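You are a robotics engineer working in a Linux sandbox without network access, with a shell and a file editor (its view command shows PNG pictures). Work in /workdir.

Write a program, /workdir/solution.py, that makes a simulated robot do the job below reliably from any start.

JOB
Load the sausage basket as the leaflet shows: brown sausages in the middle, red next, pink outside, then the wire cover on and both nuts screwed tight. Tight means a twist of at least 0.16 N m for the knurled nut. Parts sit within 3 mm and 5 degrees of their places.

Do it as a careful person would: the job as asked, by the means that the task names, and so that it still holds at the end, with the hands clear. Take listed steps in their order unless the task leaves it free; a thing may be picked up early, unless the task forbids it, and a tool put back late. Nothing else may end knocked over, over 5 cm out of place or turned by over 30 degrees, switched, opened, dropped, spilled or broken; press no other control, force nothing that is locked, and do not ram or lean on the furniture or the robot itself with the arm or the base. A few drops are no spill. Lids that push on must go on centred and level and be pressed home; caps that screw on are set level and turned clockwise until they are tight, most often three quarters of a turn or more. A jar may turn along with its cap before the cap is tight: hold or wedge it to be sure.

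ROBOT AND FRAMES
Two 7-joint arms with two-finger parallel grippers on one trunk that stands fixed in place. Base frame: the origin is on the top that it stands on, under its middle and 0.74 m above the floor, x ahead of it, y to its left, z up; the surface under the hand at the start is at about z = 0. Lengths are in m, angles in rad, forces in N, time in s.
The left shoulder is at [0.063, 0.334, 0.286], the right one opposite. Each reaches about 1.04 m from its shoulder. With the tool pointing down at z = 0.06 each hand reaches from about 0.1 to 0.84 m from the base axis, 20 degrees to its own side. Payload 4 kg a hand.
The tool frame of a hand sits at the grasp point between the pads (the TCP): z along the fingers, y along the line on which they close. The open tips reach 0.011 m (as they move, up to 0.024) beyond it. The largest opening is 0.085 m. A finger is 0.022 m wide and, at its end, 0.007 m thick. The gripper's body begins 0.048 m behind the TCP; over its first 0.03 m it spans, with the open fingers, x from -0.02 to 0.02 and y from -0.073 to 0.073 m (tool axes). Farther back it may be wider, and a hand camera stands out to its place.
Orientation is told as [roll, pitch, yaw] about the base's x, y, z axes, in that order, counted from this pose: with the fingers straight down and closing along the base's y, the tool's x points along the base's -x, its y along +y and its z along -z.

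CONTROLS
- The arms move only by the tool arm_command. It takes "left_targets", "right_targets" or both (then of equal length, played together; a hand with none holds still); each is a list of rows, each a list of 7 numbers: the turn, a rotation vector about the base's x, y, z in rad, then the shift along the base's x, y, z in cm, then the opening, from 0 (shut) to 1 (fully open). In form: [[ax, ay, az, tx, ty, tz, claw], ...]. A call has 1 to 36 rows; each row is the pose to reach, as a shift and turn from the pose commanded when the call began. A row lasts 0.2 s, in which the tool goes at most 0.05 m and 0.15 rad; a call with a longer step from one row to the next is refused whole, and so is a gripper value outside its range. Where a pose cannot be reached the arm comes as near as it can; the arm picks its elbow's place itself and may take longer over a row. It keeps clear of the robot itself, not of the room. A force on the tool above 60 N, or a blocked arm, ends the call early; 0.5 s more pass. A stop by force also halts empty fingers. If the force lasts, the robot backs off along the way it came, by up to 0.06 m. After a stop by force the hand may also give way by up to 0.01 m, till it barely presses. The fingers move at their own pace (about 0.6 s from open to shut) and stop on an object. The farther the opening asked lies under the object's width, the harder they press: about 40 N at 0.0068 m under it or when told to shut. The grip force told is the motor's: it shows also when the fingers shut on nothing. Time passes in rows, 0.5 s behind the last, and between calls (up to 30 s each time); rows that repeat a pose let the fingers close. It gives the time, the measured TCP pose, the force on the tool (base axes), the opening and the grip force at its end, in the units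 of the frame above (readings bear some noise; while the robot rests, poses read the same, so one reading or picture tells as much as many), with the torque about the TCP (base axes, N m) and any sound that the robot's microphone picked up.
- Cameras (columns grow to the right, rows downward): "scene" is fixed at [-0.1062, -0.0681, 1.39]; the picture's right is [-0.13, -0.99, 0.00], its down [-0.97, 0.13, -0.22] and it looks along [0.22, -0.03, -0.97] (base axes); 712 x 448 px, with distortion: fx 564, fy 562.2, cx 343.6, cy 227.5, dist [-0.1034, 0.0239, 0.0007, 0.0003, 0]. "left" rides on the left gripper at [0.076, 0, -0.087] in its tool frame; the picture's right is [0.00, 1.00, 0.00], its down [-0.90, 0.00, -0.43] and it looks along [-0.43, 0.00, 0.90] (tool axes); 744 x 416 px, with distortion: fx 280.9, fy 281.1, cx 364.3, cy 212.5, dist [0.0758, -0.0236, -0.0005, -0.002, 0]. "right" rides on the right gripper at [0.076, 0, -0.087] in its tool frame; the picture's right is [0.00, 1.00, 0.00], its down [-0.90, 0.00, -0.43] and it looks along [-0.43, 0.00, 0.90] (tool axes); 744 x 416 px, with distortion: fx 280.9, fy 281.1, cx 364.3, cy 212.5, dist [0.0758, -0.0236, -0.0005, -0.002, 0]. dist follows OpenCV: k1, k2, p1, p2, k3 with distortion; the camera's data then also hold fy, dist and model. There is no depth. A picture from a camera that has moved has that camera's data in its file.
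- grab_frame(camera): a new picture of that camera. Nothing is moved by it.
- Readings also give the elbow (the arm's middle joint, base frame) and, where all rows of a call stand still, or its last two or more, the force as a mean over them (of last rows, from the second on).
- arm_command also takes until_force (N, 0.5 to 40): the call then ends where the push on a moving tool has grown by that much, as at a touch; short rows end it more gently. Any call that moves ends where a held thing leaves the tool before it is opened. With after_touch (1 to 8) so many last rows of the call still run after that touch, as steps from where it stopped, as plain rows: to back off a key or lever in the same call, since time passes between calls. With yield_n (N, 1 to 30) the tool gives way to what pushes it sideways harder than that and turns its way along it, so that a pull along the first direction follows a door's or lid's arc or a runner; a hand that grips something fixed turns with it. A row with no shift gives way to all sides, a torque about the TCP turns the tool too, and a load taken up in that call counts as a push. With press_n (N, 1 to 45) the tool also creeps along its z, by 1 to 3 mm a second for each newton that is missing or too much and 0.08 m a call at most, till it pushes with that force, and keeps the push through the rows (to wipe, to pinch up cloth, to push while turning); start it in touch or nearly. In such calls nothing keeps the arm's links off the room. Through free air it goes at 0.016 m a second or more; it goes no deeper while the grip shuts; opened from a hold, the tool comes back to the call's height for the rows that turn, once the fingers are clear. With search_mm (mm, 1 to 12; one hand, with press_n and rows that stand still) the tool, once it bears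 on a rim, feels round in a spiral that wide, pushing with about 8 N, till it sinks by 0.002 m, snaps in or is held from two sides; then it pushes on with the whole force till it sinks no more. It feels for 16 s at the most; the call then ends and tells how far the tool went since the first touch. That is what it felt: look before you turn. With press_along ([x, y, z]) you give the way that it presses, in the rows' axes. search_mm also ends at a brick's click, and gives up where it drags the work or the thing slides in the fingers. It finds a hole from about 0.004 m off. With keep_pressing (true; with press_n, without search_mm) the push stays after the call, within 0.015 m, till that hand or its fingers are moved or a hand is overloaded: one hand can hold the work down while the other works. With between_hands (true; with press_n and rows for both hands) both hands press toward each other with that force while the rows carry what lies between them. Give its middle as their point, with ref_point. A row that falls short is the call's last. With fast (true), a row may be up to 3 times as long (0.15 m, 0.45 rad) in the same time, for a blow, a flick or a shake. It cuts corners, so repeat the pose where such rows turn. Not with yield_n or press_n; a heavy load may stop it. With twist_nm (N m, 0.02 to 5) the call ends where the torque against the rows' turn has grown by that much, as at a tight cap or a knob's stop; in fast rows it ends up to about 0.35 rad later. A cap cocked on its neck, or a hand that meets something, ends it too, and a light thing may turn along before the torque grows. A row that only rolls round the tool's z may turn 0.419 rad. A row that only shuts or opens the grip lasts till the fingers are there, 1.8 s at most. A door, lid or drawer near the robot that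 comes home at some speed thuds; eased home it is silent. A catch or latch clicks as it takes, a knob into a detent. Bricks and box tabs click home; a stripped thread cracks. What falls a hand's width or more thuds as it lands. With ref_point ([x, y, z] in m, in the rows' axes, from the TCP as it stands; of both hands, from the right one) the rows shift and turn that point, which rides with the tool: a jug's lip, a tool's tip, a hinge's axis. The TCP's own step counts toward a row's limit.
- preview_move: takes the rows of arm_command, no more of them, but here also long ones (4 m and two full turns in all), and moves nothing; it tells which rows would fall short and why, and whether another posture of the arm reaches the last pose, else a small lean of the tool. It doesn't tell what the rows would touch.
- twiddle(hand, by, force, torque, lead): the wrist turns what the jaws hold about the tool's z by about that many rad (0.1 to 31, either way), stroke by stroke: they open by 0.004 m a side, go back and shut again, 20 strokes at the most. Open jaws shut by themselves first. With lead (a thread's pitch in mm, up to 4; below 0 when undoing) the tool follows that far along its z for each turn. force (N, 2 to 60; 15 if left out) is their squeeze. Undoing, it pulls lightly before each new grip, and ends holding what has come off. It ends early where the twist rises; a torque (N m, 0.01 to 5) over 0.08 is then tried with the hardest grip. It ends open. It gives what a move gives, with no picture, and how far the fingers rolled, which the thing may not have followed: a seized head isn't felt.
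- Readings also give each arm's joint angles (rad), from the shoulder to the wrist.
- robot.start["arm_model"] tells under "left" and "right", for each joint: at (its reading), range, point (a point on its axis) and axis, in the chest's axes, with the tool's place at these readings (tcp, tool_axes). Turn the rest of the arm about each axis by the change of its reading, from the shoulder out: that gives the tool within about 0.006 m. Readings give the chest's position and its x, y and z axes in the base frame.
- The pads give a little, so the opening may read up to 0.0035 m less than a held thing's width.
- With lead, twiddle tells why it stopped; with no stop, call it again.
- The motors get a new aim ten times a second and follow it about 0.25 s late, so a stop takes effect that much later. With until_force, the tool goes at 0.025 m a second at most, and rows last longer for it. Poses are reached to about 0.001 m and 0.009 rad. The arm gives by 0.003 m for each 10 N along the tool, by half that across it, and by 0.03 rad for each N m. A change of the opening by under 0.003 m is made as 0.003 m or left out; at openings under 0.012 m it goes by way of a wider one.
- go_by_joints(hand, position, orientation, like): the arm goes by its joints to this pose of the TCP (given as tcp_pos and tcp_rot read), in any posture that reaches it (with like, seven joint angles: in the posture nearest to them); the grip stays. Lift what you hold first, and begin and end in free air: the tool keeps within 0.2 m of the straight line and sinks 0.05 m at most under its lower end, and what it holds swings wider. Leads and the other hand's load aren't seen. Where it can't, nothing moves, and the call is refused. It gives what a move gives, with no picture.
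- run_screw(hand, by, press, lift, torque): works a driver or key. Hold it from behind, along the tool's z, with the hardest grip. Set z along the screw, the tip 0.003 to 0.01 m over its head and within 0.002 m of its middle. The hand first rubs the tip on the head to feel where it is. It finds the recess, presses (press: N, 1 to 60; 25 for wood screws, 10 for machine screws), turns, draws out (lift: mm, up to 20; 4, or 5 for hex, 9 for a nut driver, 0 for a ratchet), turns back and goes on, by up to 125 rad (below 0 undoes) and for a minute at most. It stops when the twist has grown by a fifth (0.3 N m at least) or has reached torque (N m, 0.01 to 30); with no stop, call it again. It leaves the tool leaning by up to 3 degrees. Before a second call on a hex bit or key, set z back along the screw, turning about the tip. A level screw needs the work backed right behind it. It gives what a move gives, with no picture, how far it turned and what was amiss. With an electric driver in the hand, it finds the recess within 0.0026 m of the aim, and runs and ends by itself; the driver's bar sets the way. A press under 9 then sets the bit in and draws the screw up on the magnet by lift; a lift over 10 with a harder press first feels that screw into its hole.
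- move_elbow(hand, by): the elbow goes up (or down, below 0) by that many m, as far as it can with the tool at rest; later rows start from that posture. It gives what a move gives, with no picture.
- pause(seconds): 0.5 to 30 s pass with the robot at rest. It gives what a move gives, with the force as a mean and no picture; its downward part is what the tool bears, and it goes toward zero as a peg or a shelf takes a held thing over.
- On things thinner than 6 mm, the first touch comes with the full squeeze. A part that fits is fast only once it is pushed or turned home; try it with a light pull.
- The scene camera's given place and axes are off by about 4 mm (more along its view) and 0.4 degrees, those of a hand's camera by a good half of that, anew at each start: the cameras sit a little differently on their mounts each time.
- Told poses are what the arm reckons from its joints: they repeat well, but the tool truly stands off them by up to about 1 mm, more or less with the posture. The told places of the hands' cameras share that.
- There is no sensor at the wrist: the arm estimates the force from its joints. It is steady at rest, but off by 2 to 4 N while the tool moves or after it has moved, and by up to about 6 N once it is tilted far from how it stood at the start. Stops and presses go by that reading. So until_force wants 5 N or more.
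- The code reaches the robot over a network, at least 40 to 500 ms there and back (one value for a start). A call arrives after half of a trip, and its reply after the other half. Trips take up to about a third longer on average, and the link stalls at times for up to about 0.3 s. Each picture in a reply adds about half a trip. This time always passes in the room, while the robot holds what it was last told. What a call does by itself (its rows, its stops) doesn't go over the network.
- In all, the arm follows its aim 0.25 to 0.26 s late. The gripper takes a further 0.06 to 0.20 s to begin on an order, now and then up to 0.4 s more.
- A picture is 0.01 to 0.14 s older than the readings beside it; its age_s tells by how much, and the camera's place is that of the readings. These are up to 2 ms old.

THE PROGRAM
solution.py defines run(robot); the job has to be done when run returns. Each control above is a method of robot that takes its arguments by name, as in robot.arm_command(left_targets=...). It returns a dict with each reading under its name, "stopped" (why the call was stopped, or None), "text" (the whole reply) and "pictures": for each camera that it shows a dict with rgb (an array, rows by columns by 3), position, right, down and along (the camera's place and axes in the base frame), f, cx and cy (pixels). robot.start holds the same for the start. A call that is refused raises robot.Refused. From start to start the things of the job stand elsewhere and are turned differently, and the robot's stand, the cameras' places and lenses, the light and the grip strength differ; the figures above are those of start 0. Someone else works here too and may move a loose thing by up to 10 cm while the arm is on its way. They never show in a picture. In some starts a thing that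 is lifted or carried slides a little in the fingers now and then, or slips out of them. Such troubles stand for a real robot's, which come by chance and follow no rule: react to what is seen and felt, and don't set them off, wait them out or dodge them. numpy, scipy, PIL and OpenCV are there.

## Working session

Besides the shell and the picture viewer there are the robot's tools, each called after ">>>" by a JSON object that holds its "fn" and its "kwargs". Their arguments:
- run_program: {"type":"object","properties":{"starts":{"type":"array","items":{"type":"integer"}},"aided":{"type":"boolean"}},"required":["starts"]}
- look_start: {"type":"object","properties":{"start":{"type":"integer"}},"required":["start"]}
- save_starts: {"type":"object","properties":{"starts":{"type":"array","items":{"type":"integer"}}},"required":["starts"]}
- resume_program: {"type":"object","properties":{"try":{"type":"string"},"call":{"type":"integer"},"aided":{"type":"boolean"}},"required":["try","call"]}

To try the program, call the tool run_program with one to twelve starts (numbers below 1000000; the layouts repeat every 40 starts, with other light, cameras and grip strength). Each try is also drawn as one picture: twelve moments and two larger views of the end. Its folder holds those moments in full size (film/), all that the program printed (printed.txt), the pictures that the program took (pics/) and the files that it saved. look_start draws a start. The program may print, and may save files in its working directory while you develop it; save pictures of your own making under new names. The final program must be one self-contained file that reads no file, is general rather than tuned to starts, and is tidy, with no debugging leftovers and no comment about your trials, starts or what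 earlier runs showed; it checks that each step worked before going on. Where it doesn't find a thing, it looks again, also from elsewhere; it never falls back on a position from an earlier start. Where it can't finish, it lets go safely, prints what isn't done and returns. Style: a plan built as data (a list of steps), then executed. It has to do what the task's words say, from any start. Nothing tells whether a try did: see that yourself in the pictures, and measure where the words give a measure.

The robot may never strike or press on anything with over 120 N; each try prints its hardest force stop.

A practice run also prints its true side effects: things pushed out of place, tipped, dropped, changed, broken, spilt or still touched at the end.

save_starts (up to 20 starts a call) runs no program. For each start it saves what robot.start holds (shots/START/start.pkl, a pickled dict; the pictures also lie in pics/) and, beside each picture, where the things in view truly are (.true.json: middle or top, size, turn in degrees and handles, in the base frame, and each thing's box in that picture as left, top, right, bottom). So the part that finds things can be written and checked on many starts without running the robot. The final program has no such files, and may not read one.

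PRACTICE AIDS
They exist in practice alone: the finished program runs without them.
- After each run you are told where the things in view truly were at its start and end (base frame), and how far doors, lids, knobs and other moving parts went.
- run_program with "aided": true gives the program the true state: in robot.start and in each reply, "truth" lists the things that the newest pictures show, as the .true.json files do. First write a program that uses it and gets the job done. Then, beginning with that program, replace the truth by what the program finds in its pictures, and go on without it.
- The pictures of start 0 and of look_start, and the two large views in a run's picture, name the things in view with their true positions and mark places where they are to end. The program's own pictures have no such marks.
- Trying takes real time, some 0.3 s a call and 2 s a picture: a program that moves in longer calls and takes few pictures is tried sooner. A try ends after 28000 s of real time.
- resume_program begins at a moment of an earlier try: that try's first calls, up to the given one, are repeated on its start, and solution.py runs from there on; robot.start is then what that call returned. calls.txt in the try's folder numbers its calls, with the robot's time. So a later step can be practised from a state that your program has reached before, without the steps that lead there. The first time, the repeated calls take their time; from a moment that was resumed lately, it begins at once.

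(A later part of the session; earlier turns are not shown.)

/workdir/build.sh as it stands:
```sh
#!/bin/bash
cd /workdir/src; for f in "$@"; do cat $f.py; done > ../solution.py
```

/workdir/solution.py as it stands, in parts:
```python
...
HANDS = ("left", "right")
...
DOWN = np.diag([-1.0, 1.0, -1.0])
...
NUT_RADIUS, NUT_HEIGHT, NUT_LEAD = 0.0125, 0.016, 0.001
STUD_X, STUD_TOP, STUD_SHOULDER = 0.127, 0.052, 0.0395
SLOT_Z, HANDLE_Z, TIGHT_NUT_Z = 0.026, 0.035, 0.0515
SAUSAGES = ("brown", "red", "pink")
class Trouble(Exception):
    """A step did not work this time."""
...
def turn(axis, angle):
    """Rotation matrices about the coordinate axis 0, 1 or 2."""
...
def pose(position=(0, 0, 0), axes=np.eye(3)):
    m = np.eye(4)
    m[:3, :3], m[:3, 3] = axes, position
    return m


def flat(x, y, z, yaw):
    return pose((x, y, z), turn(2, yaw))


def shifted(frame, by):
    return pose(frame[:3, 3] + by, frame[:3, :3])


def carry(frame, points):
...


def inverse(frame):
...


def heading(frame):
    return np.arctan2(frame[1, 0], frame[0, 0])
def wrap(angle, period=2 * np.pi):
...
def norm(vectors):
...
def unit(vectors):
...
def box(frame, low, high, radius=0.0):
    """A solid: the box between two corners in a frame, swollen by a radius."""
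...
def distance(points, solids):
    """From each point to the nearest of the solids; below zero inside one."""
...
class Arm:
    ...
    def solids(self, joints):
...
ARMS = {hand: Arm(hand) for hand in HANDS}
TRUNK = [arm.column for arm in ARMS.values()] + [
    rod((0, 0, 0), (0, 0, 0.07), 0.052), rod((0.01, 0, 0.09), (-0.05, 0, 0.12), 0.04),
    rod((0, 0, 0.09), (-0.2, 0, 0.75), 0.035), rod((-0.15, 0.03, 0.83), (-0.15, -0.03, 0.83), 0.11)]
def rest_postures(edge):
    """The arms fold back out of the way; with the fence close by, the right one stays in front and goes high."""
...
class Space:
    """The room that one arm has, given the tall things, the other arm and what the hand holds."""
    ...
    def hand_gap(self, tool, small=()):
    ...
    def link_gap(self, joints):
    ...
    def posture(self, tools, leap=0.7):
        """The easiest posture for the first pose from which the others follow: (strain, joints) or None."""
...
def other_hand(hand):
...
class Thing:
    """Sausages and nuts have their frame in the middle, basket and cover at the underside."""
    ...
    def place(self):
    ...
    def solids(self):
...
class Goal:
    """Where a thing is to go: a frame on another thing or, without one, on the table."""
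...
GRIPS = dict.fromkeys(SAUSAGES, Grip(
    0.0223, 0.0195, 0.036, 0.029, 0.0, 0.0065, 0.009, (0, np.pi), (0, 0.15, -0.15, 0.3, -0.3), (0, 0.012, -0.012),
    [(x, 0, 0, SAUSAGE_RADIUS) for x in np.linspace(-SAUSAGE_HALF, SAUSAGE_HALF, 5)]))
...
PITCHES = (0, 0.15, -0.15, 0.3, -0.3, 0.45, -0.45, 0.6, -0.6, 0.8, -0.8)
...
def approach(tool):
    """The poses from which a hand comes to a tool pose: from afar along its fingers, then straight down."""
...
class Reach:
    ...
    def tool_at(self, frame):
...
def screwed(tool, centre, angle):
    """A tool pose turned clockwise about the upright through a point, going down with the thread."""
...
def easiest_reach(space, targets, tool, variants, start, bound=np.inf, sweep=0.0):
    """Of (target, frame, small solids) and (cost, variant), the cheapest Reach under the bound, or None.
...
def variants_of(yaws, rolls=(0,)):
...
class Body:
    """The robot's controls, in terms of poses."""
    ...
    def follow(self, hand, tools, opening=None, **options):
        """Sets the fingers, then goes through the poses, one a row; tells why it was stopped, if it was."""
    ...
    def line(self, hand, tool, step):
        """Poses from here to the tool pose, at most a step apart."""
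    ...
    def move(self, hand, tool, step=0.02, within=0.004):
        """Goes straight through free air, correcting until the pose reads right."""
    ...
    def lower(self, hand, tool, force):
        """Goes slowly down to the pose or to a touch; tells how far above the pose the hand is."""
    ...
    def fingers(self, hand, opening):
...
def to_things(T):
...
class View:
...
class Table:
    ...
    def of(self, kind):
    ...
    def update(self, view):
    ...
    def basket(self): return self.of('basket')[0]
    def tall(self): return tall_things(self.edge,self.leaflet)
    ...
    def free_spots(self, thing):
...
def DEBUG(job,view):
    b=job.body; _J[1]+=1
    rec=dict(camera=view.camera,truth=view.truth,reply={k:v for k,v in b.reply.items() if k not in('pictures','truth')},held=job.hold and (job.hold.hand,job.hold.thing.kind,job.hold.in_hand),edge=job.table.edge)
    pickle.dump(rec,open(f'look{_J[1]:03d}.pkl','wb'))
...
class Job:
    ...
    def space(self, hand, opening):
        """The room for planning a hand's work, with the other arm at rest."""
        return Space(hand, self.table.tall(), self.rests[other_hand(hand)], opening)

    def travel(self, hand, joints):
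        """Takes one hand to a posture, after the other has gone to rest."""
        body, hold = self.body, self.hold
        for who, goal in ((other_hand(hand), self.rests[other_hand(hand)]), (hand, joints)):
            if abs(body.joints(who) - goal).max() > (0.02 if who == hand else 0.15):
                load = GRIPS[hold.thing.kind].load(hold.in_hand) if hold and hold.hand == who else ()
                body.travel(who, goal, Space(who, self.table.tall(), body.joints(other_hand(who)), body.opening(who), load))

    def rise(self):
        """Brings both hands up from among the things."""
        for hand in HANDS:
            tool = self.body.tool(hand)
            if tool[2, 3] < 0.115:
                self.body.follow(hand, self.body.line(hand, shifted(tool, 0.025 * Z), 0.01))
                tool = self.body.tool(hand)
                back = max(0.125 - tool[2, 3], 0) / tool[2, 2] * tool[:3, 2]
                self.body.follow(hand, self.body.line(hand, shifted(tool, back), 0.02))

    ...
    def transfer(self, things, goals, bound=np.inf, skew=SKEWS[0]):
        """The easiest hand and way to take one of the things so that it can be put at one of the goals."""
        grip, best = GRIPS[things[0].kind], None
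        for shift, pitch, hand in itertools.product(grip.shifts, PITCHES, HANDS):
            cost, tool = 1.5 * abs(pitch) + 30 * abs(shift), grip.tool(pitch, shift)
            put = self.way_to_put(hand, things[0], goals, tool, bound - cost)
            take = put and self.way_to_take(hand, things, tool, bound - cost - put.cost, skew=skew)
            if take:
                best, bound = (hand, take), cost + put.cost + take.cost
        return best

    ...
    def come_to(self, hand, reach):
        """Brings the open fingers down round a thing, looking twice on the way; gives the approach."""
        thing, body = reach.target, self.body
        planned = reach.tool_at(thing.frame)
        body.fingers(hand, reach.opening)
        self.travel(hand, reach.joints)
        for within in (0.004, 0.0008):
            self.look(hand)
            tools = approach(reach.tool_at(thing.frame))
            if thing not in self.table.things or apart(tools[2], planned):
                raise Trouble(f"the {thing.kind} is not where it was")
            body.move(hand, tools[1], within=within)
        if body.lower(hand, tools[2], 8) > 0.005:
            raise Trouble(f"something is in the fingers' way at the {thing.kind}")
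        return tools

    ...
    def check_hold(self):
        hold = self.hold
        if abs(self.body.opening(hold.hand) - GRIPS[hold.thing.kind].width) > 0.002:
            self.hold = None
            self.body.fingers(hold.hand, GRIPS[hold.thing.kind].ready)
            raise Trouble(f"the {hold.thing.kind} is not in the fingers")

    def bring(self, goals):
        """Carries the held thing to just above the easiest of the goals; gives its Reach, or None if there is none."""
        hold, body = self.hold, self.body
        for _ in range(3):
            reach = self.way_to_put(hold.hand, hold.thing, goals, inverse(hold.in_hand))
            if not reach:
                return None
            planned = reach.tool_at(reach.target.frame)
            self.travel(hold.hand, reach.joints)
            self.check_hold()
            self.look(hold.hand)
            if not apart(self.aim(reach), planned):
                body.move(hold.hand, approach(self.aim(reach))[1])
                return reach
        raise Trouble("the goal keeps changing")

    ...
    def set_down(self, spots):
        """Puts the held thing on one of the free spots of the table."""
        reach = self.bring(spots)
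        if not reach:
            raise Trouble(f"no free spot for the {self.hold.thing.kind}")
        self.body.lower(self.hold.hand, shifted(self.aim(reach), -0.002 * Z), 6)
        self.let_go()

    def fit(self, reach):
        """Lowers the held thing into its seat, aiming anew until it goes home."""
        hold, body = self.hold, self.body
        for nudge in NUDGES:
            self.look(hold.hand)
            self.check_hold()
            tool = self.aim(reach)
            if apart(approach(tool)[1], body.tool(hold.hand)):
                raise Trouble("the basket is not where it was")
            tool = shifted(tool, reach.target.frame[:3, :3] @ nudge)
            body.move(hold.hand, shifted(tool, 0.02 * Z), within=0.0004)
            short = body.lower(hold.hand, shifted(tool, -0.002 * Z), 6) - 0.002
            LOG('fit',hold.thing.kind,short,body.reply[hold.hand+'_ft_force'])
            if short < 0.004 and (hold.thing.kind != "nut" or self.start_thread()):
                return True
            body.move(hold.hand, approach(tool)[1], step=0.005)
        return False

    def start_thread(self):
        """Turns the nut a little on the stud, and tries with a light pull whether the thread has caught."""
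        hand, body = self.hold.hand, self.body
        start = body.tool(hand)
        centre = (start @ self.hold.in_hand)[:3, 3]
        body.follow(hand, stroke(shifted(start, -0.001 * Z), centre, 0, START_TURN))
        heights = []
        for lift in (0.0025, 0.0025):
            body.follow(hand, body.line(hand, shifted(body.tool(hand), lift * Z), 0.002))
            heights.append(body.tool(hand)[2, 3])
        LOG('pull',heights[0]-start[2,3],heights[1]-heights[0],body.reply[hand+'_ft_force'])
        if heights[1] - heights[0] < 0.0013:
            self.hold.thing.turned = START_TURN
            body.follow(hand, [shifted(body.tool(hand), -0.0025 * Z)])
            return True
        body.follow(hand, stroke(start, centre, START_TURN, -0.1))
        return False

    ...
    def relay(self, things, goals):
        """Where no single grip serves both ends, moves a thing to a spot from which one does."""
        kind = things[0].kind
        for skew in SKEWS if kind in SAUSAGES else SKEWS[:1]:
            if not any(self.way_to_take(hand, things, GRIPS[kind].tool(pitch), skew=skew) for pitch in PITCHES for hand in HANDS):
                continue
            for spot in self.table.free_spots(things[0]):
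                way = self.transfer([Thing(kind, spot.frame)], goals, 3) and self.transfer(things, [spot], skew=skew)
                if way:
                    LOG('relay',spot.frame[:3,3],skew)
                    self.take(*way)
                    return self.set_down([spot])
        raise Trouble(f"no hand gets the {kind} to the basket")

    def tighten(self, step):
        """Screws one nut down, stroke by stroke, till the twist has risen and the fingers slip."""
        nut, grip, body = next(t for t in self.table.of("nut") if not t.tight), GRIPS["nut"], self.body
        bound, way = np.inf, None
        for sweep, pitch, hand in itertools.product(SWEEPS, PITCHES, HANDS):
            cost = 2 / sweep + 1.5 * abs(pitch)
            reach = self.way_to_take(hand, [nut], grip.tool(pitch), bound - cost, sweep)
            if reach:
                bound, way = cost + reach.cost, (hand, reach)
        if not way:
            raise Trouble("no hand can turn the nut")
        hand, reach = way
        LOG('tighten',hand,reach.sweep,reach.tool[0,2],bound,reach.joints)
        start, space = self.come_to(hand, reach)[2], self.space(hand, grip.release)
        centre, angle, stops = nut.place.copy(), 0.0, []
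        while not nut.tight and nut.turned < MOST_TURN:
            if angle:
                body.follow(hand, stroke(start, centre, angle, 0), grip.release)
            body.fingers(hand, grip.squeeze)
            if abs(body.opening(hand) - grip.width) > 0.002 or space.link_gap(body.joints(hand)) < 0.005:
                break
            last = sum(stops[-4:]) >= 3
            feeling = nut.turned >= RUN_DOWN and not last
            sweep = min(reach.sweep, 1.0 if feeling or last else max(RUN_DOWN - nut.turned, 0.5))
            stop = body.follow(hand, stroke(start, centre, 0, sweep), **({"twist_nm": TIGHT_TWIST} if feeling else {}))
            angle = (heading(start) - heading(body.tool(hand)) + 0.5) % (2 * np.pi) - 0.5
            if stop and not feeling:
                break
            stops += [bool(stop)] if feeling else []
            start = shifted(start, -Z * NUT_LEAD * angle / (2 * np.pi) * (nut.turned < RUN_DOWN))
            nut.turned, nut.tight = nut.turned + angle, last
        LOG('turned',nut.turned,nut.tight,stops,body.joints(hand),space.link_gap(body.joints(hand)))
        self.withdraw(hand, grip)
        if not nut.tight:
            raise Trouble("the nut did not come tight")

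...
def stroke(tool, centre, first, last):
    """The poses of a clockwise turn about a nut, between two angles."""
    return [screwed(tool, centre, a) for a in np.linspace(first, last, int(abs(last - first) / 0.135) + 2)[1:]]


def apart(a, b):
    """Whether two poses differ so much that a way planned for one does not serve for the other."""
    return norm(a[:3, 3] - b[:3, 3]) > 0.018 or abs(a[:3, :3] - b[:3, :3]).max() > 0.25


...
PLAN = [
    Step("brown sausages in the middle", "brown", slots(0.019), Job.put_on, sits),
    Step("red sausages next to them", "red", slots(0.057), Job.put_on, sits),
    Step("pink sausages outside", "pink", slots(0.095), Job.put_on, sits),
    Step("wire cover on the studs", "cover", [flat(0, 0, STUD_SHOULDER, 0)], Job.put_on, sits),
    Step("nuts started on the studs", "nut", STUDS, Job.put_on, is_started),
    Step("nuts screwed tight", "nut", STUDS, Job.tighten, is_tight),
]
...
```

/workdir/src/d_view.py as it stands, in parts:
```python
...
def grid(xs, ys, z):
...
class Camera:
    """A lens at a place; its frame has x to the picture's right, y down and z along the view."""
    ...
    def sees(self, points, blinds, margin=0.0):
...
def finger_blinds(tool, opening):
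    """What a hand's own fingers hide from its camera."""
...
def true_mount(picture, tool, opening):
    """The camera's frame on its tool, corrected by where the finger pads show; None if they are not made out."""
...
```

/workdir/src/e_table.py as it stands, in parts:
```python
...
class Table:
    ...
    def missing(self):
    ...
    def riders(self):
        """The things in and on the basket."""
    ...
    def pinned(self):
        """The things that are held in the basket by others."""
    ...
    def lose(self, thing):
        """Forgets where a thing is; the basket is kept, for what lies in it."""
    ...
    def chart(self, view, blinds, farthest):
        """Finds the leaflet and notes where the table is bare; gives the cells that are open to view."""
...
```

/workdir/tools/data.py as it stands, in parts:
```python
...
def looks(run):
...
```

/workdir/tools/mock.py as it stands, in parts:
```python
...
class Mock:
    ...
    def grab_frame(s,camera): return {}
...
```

View /workdir/tmp/g.png

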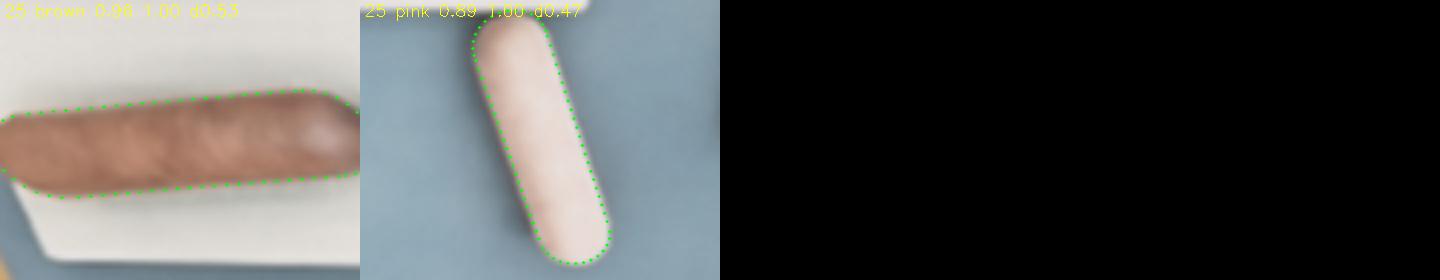

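```bash
cd /workdir && export OMP_NUM_THREADS=1 && cat > src/g_job.py <<'E'


# ---------------------------------------------------------------- the job

SWEEPS = (3.0, 2.0, 1.4, 1.0, 0.6)      # strokes at a nut, as far as the room allows
START_TURN, RUN_DOWN, MOST_TURN = 0.5, 6.2 * 2 * np.pi, 8 * 2 * np.pi
TIGHT_TWIST = 0.2
NUDGES = 0.0013 * np.array([(0, 0, 0), (1, 0, 0), (-1, 0, 0), (0, 1, 0), (0, -1, 0), (2, 0, 0), (-2, 0, 0)])
MOST_VIEWS, MOST_TRIES = 12, 8


@dataclass
class Hold:
    hand: str
    thing: Thing
    in_hand: np.ndarray     # the thing's frame in the tool frame


class Job:
    def __init__(self, robot):
        self.robot, self.body, self.hold = robot, Body(robot), None
        self.mounts, self.random = dict.fromkeys(HANDS), np.random.default_rng(0)
        scene = View(robot.start["pictures"]["scene"])
        self.table = Table(scene)
        self.rests = rest_postures(self.table.edge)
        for hand in HANDS:
            self.look(hand, robot.start)
        if self.table.leaflet.frame is None:
            self.table.chart(scene, TRUNK + [solid for hand in HANDS for solid in ARMS[hand].solids(self.body.joints(hand))], 2.0)

    # ---- looking

    def look(self, hand, reply=None):
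        """Takes in a picture of a hand's camera: where the things are, and how the held one sits in the fingers."""
        body, hold = self.body, self.hold
        picture = (reply or self.robot.grab_frame(camera=hand))["pictures"][hand]
        tool, opening = body.tool(hand), body.opening(hand)
        if self.mounts[hand] is None and not hold:
            self.mounts[hand] = true_mount(picture, tool, opening)
        view = View(picture, None if self.mounts[hand] is None else tool @ self.mounts[hand])
        blinds = own_blinds(hand, body.joints(hand), tool, opening, body.joints(other_hand(hand)))
        if hold:
            handle = Thing("cover", tool @ hold.in_hand).blinds()[:1] if hold.thing.kind == "cover" else []
            found = refit_held(view, LOOKS[hold.thing.kind], tool @ hold.in_hand, blinds + handle)
            if found.agreement > FAIR:
                hold.in_hand = inverse(tool) @ found.frame
            hold.thing.frame = tool @ hold.in_hand
        self.table.update(view, blinds)

    def look_over(self, points, weights, height):
        """Takes a hand to where its camera, about that high, shows the most of some weighted points, and looks."""
        body, hold, picture = self.body, self.hold, self.robot.start["pictures"]["left"]
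        lens, weights, views, ways = inverse(body.tool("left")), weights / weights.sum(), [], []
        lens = inverse(Body(self.robot).tool("left")) @ Camera(picture).frame

        def gain(tool, blinds):
            camera = Camera(picture, tool @ lens)
            return weights @ (camera.sees(points, blinds + self.table.tall(), 0.01) & (norm(points - camera.eye) < 1.3 * height))

        for aim in self.random.choice(points, 300, p=weights):
            axes = turn(2, self.random.uniform(0, 2 * np.pi)) @ turn(1, self.random.uniform(-0.2, 0.6)) @ DOWN
            sight = axes @ unit(Z - 0.2 * X)
            tool = pose(aim + sight * height / sight[2] - axes @ lens[:3, 3], axes)
            views.append((gain(tool, TRUNK + [box(tool, (-0.011, -0.06, -0.08), (0.011, 0.06, 0.015))]), tool))
        for (seen, tool), hand in itertools.product(sorted(views, key=lambda view: -view[0]), [hold.hand] if hold else HANDS):
            if sum(way[1] == hand for way in ways) < 8 and seen > max([way[0] for way in ways] + [0]):
                space = self.space(hand, body.opening(hand), self.load(hand))
                found = min(space.hand_gap(tool), tool[2, 3] - 0.1) > 0.035 and space.posture([tool])
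                if found:
                    rest = self.rests[other_hand(hand)]
                    effort = norm(found[1] - body.joints(hand)) + norm(rest - body.joints(other_hand(hand)))
                    seen = min(seen, gain(tool, own_blinds(hand, found[1], tool, body.opening(hand), rest)))
                    ways.append((seen - 0.05 * found[0] - 0.02 * effort, hand, found[1]))
        if not ways:
            raise Trouble("no place to look from")
        _, hand, joints = max(ways, key=lambda way: way[0])
        self.travel(hand, joints)
        self.look(hand)

    def survey(self, kinds):
        """Looks from new places till all things of these kinds are found."""
        table = self.table
        for count in range(MOST_VIEWS):
            if not set(kinds) & set(table.missing()):
                return
            cells = table.cells[::2, ::2].reshape(-1, 3) + 0.015 * Z
            weights = table.interest[::2, ::2].ravel() * (distance(cells, table.tall() + TRUNK) > 0.015)
            self.look_over(cells, weights + 1e-9, 0.38 if count % 3 < 2 else 0.3)
        if set(kinds) & set(table.missing()):
            raise Trouble("not found: " + ", ".join(table.missing()))

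    def inspect(self):
        """Looks at the basket from above."""
        points = carry(self.table.basket.frame, grid(np.linspace(-0.14, 0.14, 9), np.linspace(-0.06, 0.06, 5), 0.03)).reshape(-1, 3)
        self.look_over(points, np.ones(len(points)), 0.29)

    # ---- moving

    def load(self, hand):
        hold = self.hold
        return GRIPS[hold.thing.kind].load(hold.in_hand) if hold and hold.hand == hand else ()

    def space(self, hand, opening, load=()):
        """The room for planning a hand's work, with the other arm at rest."""
        return Space(hand, self.table.tall(), self.rests[other_hand(hand)], opening, load)

    def travel(self, hand, joints):
        """Takes one hand to a posture, after the other has gone to rest."""
        body = self.body
        for who, goal in ((other_hand(hand), self.rests[other_hand(hand)]), (hand, joints)):
            if abs(body.joints(who) - goal).max() > (0.02 if who == hand else 0.15):
                space = Space(who, self.table.tall(), body.joints(other_hand(who)), body.opening(who), self.load(who))
                body.travel(who, goal, space)
        if self.hold:
            self.check_hold()

    def rise(self):
        """Brings both hands up from among the things."""
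        for hand in HANDS:
            tool = self.body.tool(hand)
            if tool[2, 3] < 0.115:
                self.body.follow(hand, self.body.line(hand, shifted(tool, 0.025 * Z), 0.01))
                tool = self.body.tool(hand)
                back = max(0.125 - tool[2, 3], 0) / tool[2, 2] * tool[:3, 2]
                self.body.follow(hand, self.body.line(hand, shifted(tool, back), 0.02))

    # ---- choosing

    def way_to_take(self, hand, things, tool, bound=np.inf, sweep=0.0, skew=SKEWS[0]):
        grip = GRIPS[things[0].kind]
        yaws = sorted({yaw + side * skew[0] for yaw in grip.yaws for side in (1, -1)})
        return easiest_reach(self.space(hand, skew[1] or grip.ready), [(t, t.frame, self.table.solids(t)) for t in things],
                             tool, variants_of(yaws, grip.rolls), self.body.joints(hand), bound, sweep)

    def way_to_put(self, hand, thing, goals, tool, bound=np.inf):
        grip, small = GRIPS[thing.kind], self.table.solids(thing)
        sweep = START_TURN if thing.kind == "nut" and goals[0].base else 0.0
        return easiest_reach(self.space(hand, grip.release), [(goal, goal.frame, small) for goal in goals], tool,
                             variants_of(grip.yaws, grip.rolls[:3]), self.body.joints(hand), bound, sweep)

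    def transfer(self, things, goals, bound=np.inf, skew=SKEWS[0]):
        """The easiest hand and way to take one of the things so that it can be put at one of the goals."""
        grip, best = GRIPS[things[0].kind], None
        for shift, pitch, hand in itertools.product(grip.shifts, PITCHES, HANDS):
            cost, tool = pitch_cost(pitch) + 30 * abs(shift), grip.tool(pitch, shift)
            put = self.way_to_put(hand, things[0], goals, tool, bound - cost)
            take = put and self.way_to_take(hand, things, tool, bound - cost - put.cost, skew=skew)
            if take:
                best, bound = (hand, take), cost + put.cost + take.cost
        return best

    # ---- handling

    def come_to(self, hand, reach):
        """Brings the open fingers down round a thing, looking twice on the way; gives the approach."""
        thing, kind, body = reach.target, reach.target.kind, self.body
        planned = reach.tool_at(thing.frame)
        body.fingers(hand, reach.opening)
        self.travel(hand, reach.joints)
        for within in (0.004, 0.0008):
            self.look(hand)
            if not thing.seen and within > 0.001 and not thing.turned:
                self.table.lose(thing)
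            tools = approach(reach.tool_at(thing.frame))
            if thing.lost or thing.kind != kind or apart(tools[2], planned):
                raise Trouble(f"the {kind} is not where it was")
            body.move(hand, tools[1], within=within)
        if body.lower(hand, tools[2], 8) > 0.005:
            raise Trouble(f"something is in the fingers' way at the {kind}")
        return tools

    def take(self, hand, reach):
        thing, body = reach.target, self.body
        tools = self.come_to(hand, reach)
        body.fingers(hand, GRIPS[thing.kind].squeeze)
        in_hand = inverse(body.tool(hand)) @ thing.frame @ pose(axes=reach.variant[:3, :3])
        in_hand[1, 3] = 0
        self.hold, thing.held = Hold(hand, thing, in_hand), True
        self.check_hold()
        body.move(hand, tools[1], step=0.01)
        body.move(hand, tools[0])

    def check_hold(self):
        hold, grip = self.hold, GRIPS[self.hold.thing.kind]
        if abs(self.body.opening(hold.hand) - grip.width) > 0.002:
            self.table.lose(self.unhand())
            self.body.fingers(hold.hand, grip.ready)
            raise Trouble(f"the {hold.thing.kind} is not in the fingers")

    def unhand(self):
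        """Notes that the held thing stays where the hand has it."""
        thing, frame = self.hold.thing, self.body.tool(self.hold.hand) @ self.hold.in_hand
        thing.frame, thing.doubt, thing.held, self.hold = flat(*frame[:3, 3], heading(frame)), 0.003, False, None
        return thing

    def bring(self, goals):
        """Carries the held thing to just above the easiest of the goals; gives its Reach, or None if there is none."""
        hold, body = self.hold, self.body
        for _ in range(3):
            reach = self.way_to_put(hold.hand, hold.thing, goals, inverse(hold.in_hand))
            if not reach:
                return None
            planned = reach.tool_at(reach.target.frame)
            self.travel(hold.hand, reach.joints)
            if not apart(self.aim(reach), planned):
                body.move(hold.hand, approach(reach.tool_at(reach.target.frame))[1])
                return reach
        raise Trouble("the goal keeps changing")

    def aim(self, reach):
        """Looks, and gives the tool pose that puts the held thing at its goal."""
        self.check_hold()
        self.look(self.hold.hand)
        if reach.target.base and reach.target.base.lost:
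            raise Trouble("the basket is not where it was")
        reach.tool = inverse(self.hold.in_hand)
        return reach.tool_at(reach.target.frame)

    def let_go(self):
        hand = self.hold.hand
        self.withdraw(hand, GRIPS[self.unhand().kind])

    def withdraw(self, hand, grip):
        body = self.body
        body.fingers(hand, grip.release)
        tools = approach(body.tool(hand))
        body.move(hand, tools[1], step=0.01)
        body.fingers(hand, grip.ready)
        body.move(hand, tools[0])

    def set_down(self, spots=None):
        """Puts the held thing on a free spot of the table."""
        hand, spots = self.hold.hand, spots or self.table.free_spots(self.hold.thing)
        reach = spots and self.bring(spots)
        if not reach:
            raise Trouble(f"no free spot for the {self.hold.thing.kind}")
        self.body.lower(hand, shifted(reach.tool_at(reach.target.frame), -0.002 * Z), 6)
        self.let_go()
        self.look(hand)

    def fit(self, reach):
        """Lowers the held thing into its seat, aiming anew until it goes home."""
        hold, body = self.hold, self.body
        for nudge in NUDGES:
            tool = shifted(self.aim(reach), (reach.target.frame @ reach.variant)[:3, :3] @ nudge)
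            if apart(approach(tool)[1], body.tool(hold.hand)):
                raise Trouble("the goal has changed")
            body.move(hold.hand, shifted(tool, 0.02 * Z), within=0.0004)
            short = body.lower(hold.hand, shifted(tool, -0.002 * Z), 6) - 0.002
            self.check_hold()
            if short < 0.004 and (hold.thing.kind != "nut" or self.start_thread()):
                return True
            body.move(hold.hand, approach(tool)[1], step=0.005)
        return False

    def start_thread(self):
        """Turns the nut a little on the stud, and tries with a light pull whether the thread has caught."""
        hand, body = self.hold.hand, self.body
        start = body.tool(hand)
        centre, heights = (start @ self.hold.in_hand)[:3, 3], []
        body.follow(hand, stroke(shifted(start, -0.001 * Z), centre, 0, START_TURN))
        for _ in range(2):
            body.follow(hand, body.line(hand, shifted(body.tool(hand), 0.0025 * Z), 0.002))
            heights.append(body.tool(hand)[2, 3])
        if heights[1] - heights[0] < 0.0013:
            self.hold.thing.turned = START_TURN
            body.follow(hand, [shifted(body.tool(hand), -0.0025 * Z)])
            return True
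        body.follow(hand, stroke(start, centre, START_TURN, -0.1))
        return False

    # ---- the steps

    def seats(self, step):
        return [Goal(seat, self.table.basket) for seat in step.seats]

    def open_seats(self, step):
        return [goal for goal in self.seats(step) if not any(step.check(t, goal) for t in self.table.of(step.kind))]

    def loose(self, step):
        return [t for t in self.table.of(step.kind) if not any(step.check(t, goal) for goal in self.seats(step))]

    def put_on(self, step):
        """Fills one of the step's open seats; what lies askew in the basket is taken first."""
        goals = self.open_seats(step)
        if self.hold and self.hold.thing.kind != step.kind:
            self.set_down()
        if not self.hold:
            things = [thing for thing in self.loose(step) if thing in self.table.riders()][:1] or self.loose(step)
            way = self.transfer(things, goals)
            if not way:
                return self.relay(things, goals)
            self.take(*way)
        reach = self.bring(goals)
        if reach and self.fit(reach):
            self.let_go()
        else:
            self.set_down()

    def relay(self, things, goals):
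        """Where no single grip serves both ends, moves a thing to a spot from which one does."""
        kind = things[0].kind
        for skew in SKEWS if kind in SAUSAGES else SKEWS[:1]:
            if not any(self.way_to_take(hand, things, GRIPS[kind].tool(pitch), skew=skew) for pitch in PITCHES for hand in HANDS):
                continue
            for spot in self.table.free_spots(things[0]):
                way = self.transfer([Thing(kind, spot.frame)], goals, 3) and self.transfer(things, [spot], skew=skew)
                if way:
                    self.take(*way)
                    return self.set_down([spot])
        raise Trouble(f"no hand gets the {kind} to the basket")

    def tighten(self, step):
        """Screws one nut down, stroke by stroke, till the twist has risen and the fingers slip."""
        nut, grip, body = self.loose(step)[0], GRIPS["nut"], self.body
        bound, way = np.inf, None
        for sweep, pitch, hand in itertools.product(SWEEPS, PITCHES, HANDS):
            cost = 2 / sweep + 1.5 * abs(pitch)
            reach = self.way_to_take(hand, [nut], grip.tool(pitch), bound - cost, sweep)
            if reach:
                bound, way = cost + reach.cost, (hand, reach)
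        if not way:
            raise Trouble("no hand can turn the nut")
        hand, reach = way
        start, space = self.come_to(hand, reach)[2], self.space(hand, grip.release)
        centre, angle, stops = nut.place.copy(), 0.0, []
        while not nut.tight and nut.turned < MOST_TURN:
            body.follow(hand, stroke(start, centre, angle, 0) if angle else [], grip.release if angle else None)
            body.fingers(hand, grip.squeeze)
            if abs(body.opening(hand) - grip.width) > 0.002 or space.link_gap(body.joints(hand)) < 0.005:
                break
            last = stops[-2:] == [True, True]
            feeling = nut.turned >= RUN_DOWN and not last
            sweep = min(reach.sweep, 1.0 if feeling or last else max(RUN_DOWN - nut.turned, 0.5))
            stop = body.follow(hand, stroke(start, centre, 0, sweep), **({"twist_nm": TIGHT_TWIST} if feeling else {}))
            angle = (heading(start) - heading(body.tool(hand)) + 0.5) % (2 * np.pi) - 0.5
            if stop and not feeling:
                break
            stops += [bool(stop)] * feeling
            start = shifted(start, -Z * NUT_LEAD * angle / (2 * np.pi) * (nut.turned < RUN_DOWN))
            nut.turned, nut.tight = nut.turned + angle, last
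        nut.frame, nut.doubt = shifted(nut.frame, (start - reach.tool_at(nut.frame))[2, 3] * Z), 0.003
        self.withdraw(hand, grip)
        if not nut.tight:
            raise Trouble("the nut did not come tight")

    # ---- the whole

    def next_step(self, plan):
        """The first step that is not done, going by a fresh look at the basket; None when all are."""
        self.survey(["basket"] if self.hold else LOOKS)
        for _ in range(0 if self.hold else 2):
            self.inspect()
            self.survey(LOOKS)
            step = self.undone(plan)[:1]
            if not any(thing in self.table.riders() for each in step if each.action is Job.put_on for thing in self.loose(each)):
                break
        return next(iter(self.undone(plan)), None)

    def undone(self, plan):
        return [step for step in plan if not self.table.of("basket") or self.open_seats(step)]

    def recover(self):
        """After a trouble: keeps what is well held, lets go of all else, and brings the hands up."""
        try:
            if self.hold and self.hold.thing.turned:
                self.let_go()
            if self.hold:
                self.check_hold()
        except Trouble as trouble:
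            print(trouble)
        for hand in () if self.hold else HANDS:
            self.body.fingers(hand, max(self.body.asked[hand], GRIPS["nut"].release))
        self.rise()

    def finish(self):
        """Lays down what is still held, and takes both arms to rest."""
        if self.hold:
            self.set_down()
        for hand in HANDS:
            self.travel(hand, self.rests[hand])


def own_blinds(hand, joints, tool, opening, other_joints):
    """What the robot itself hides from a hand's camera."""
    return finger_blinds(tool, opening) + TRUNK + ARMS[hand].solids(joints)[:2] + ARMS[other_hand(hand)].solids(other_joints)


def pitch_cost(pitch):
    """Upright fingers are best; leaning the camera toward the table spoils its view the most."""
    return 1.5 * abs(pitch) - 0.7 * pitch


def stroke(tool, centre, first, last):
    """The poses of a clockwise turn about a nut, between two angles."""
    return [screwed(tool, centre, a) for a in np.linspace(first, last, int(abs(last - first) / 0.135) + 2)[1:]]


def apart(a, b):
    """Whether two poses differ so much that a way planned for one does not serve for the other."""
    return norm(a[:3, 3] - b[:3, 3]) > 0.018 or abs(a[:3, :3] - b[:3, :3]).max() > 0.25


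def sits(thing, goal):
    off = inverse(goal.frame) @ thing.frame
    return not thing.held and norm(off[:2, 3]) < 0.0025 and abs(off[2, 3]) < 0.004 and norm(off[1:3, 0]) < 0.07


def is_started(nut, goal):
    return nut.turned is not None and norm((nut.place - goal.frame[:3, 3])[:2]) < 0.02


def is_tight(nut, goal):
    return is_started(nut, goal) and nut.tight


@dataclass(eq=False)
class Step:
    name: str
    kind: str
    seats: list     # frames on the basket
    action: object
    check: object


def slots(x):
    return [flat(side * x, 0, SLOT_Z, np.pi / 2) for side in (1, -1)]


STUDS = [flat(side * STUD_X, 0, 0.057, 0) for side in (1, -1)]
PLAN = [
    Step("brown sausages in the middle", "brown", slots(0.019), Job.put_on, sits),
    Step("red sausages next to them", "red", slots(0.057), Job.put_on, sits),
    Step("pink sausages outside", "pink", slots(0.095), Job.put_on, sits),
    Step("wire cover on the studs", "cover", [flat(0, 0, STUD_SHOULDER, 0)], Job.put_on, sits),
    Step("nuts started on the studs", "nut", STUDS, Job.put_on, is_started),
    Step("nuts screwed tight", "nut", STUDS, Job.tighten, is_tight),
]


def run(robot):
    job = Job(robot)
    tries, step = dict.fromkeys([None, *PLAN], 0), None
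    while tries[step] < MOST_TRIES:
        try:
            step = job.next_step(PLAN)
            if step is None:
                break
            step.action(job, step)
        except Trouble as trouble:
            print(trouble)
            job.recover()
        tries[step] += 1
    try:
        job.finish()
    except Trouble as trouble:
        print(trouble)
    for step in job.undone(PLAN):
        print("Not done:", step.name)
E
sed -i '/lens, weights, views, ways = inverse(body.tool("left")), weights/s/.*/        weights, views, ways = weights \/ weights.sum(), [], []/' src/g_job.py
cat > src/dev_log.py <<'E'

import pickle,time,builtins
np.set_printoptions(precision=1,suppress=True,linewidth=220)
def LOG(*a):
    open('log.txt','a').write(' '.join(str(round(float(x),4) if isinstance(x,(float,np.floating)) else x) for x in a)+'\n')
def print(*a):
    LOG('PRINT',*a); builtins.print(f"[{_S['job'].body.reply['time']:.0f}s]" if _S.get('job') else '',*a)
_S=dict(n=0,truth=[],rec=[])
class _Robot:
    def __init__(s,r): s.r=r; s.start=r.start; s.Refused=r.Refused; _S['truth']=r.start.get('truth',[]); _S['rec'].append(('start',None,{k:v for k,v in r.start.items()}))
    def __getattr__(s,name):
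        def f(**k):
            try: rep=getattr(s.r,name)(**k)
            except s.Refused as e: _S['rec'].append((name,k,str(e))); raise
            keep=dict(rep)
            if name=='grab_frame':
                _S['truth']=rep.get('truth',[]); _S['n']+=1
            else: keep.pop('pictures',None); keep.pop('truth',None)
            _S['rec'].append((name,k,keep)); 
            if rep.get('stopped'): LOG('   stop',name,rep['stopped'][:70])
            return rep
        return f
def _err(t,truth):
    c=[u for u in truth if u.kind==t.kind or u.kind in SAUSAGES and t.kind in SAUSAGES]
    u=min(c,key=lambda u:norm(u.place-t.place),default=None)
    if u is None or norm(u.place-t.place)>0.03: return f'{t.kind}?'
    e=(t.place-u.place)*1000; a=np.degrees(wrap(heading(t.frame)-heading(u.frame),np.pi))
    return f"{t.kind[:2]}{'*' if t.held else ''}{'' if u.kind==t.kind else '!='+u.kind}({e[0]:.1f},{e[1]:.1f},{e[2]:.1f}"+('' if t.kind=='nut' else f',{a:.1f}°')+')'
def _wrap(cls,name,after=None,before=None):
    f=getattr(cls,name)
    def g(self,*a,**k):
        if before: before(self,*a,**k)
        r=f(self,*a,**k)
        if after: after(self,r,*a,**k)
        return r
    setattr(cls,name,g)
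def _look(job,r,hand,reply=None):
    _S['job']=job; truth=to_things(_S['truth'])[0]; eye=job.body.tool(hand)[:3,3]
    near=[t for t in job.table.things if t.seen and (t.kind=='basket' or norm(t.place-eye)<0.2) or t.held]
    LOG(f"  look{_S['n']} {hand[0]} t{job.body.reply['time']:.0f} z{eye[2]:.2f} miss{job.table.missing()}",*([_err(t,truth) for t in near] if truth else [t.kind[:2] for t in near]))
_wrap(Job,'look',_look)
_wrap(Table,'lose',before=lambda T,t:LOG('  LOSE',t.kind,t.place*1000))
_wrap(Job,'take',lambda j,r,hand,reach:LOG('take',hand,reach.target.kind,'open',j.body.opening(hand),'F',j.body.reply[hand+'_grip_force'],'cost',round(reach.cost,1),'pitch',round(-reach.tool[0,2],2)))
_wrap(Job,'relay',before=lambda j,things,goals:print('relay',things[0].kind))
_wrap(Job,'set_down',before=lambda j,*a:print('set_down',j.hold.thing.kind))
_wrap(Body,'lower',lambda b,r,hand,tool,force:LOG('  lower short',round(r*1000,1)))
_wrap(Job,'start_thread',lambda j,r:LOG('  thread',r))
def _insp(j,r):
    B=j.table.basket; LOG('inspect',*[f"{t.kind[:2]}{carry(inverse(B.frame),t.place)*1000}" for t in j.table.riders() if t not in j.table.pinned()])
_wrap(Job,'inspect',_insp)
_rh=refit_held
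def refit_held(view,looks,frame,blinds):
    m=_rh(view,looks,frame,blinds); d=inverse(frame)@m.frame; LOG('  held a',round(m.agreement,2),'s',round(m.share,2),d[:3,3]*1000,round(np.degrees(d[0,2]),1)); return m
_wd=Job.withdraw
_wrap(Job,'withdraw',before=lambda j,hand,grip:LOG('withdraw',[(round(t.turned/6.283,2),t.tight) for t in j.table.of('nut') if t.turned]))
_run=run
def run(robot):
    t0=time.process_time()
    try: _run(_Robot(robot))
    finally:
        pickle.dump(_S['rec'],open('rec.pkl','wb')); print('looks',_S['n'],'cpu',round(time.process_time()-t0))
E
./build.sh a_head b_arm c_things d_view e_table f_body g_job dev_truth dev_log && python -c "import solution" && wc -l solution.py
```

```text
1582 solution.py
```

>>> {"fn": "run_program", "kwargs": {"starts": [0], "aided": true}}

```text
start 0: the program ran to its end; ended at 599 s after 257 calls; force stops 0; side effects: none; picture: runs/025_start0/film.png
truly, at the start (base frame, m): sausage basket middle [0.245, -0.111, 0.026], turned -94.0 degrees; pork sausage middle [0.338, 0.205, 0.016], turned 81.0 degrees; chorizo sausage middle [0.125, 0.166, 0.019], turned 85.0 degrees; beef sausage middle [0.229, 0.14, 0.02], turned 11.0 degrees; beef sausage middle [0.305, -0.39, 0.02], turned 1.0 degrees; chorizo sausage middle [0.245, -0.386, 0.02], turned -4.0 degrees; pork sausage middle [0.169, -0.361, 0.02], turned 177.0 degrees; wire cover middle [0.416, -0.137, 0.022], turned -82.0 degrees; knurled nut middle [0.391, 0.118, 0.008], turned 122.0 degrees; knurled nut middle [0.418, -0.34, 0.008], turned -72.0 degrees; leaflet middle [0.607, -0.143, 0.133], turned -93.0 degrees; meat board middle [0.245, -0.386, 0.004], turned -94.0 degrees
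truly, at the end (base frame, m): sausage basket middle [0.245, -0.112, 0.026], turned -94.0 degrees; pork sausage middle [0.249, -0.017, 0.026], turned 86.0 degrees; chorizo sausage middle [0.247, -0.055, 0.026], turned 86.0 degrees; beef sausage middle [0.246, -0.093, 0.026], turned 86.0 degrees; beef sausage middle [0.244, -0.131, 0.026], turned -94.0 degrees; chorizo sausage middle [0.241, -0.168, 0.026], turned -94.0 degrees; pork sausage middle [0.24, -0.206, 0.026], turned 86.0 degrees; wire cover middle [0.245, -0.112, 0.061], turned -94.0 degrees; knurled nut middle [0.391, 0.118, 0.008], turned 122.0 degrees; knurled nut middle [0.418, -0.34, 0.008], turned -72.0 degrees
[253s] stopped (right hand): the held thing left the tool; the commanded pose is now the measured one
[254s] the pink is not in the fingers
[265s] the arm came to another posture
[379s] the red is not where it was
[423s] the arm came to another posture
[473s] the arm came to another posture
[473s] no clear way for the arm
[486s] go_by_joints was refused: it found no way there; nothing moved
[589s] not found: red
[599s] Not done: red sausages next to them
[599s] Not done: nuts started on the studs
[599s] Not done: nuts screwed tight
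[599s] looks 59 cpu 95
```

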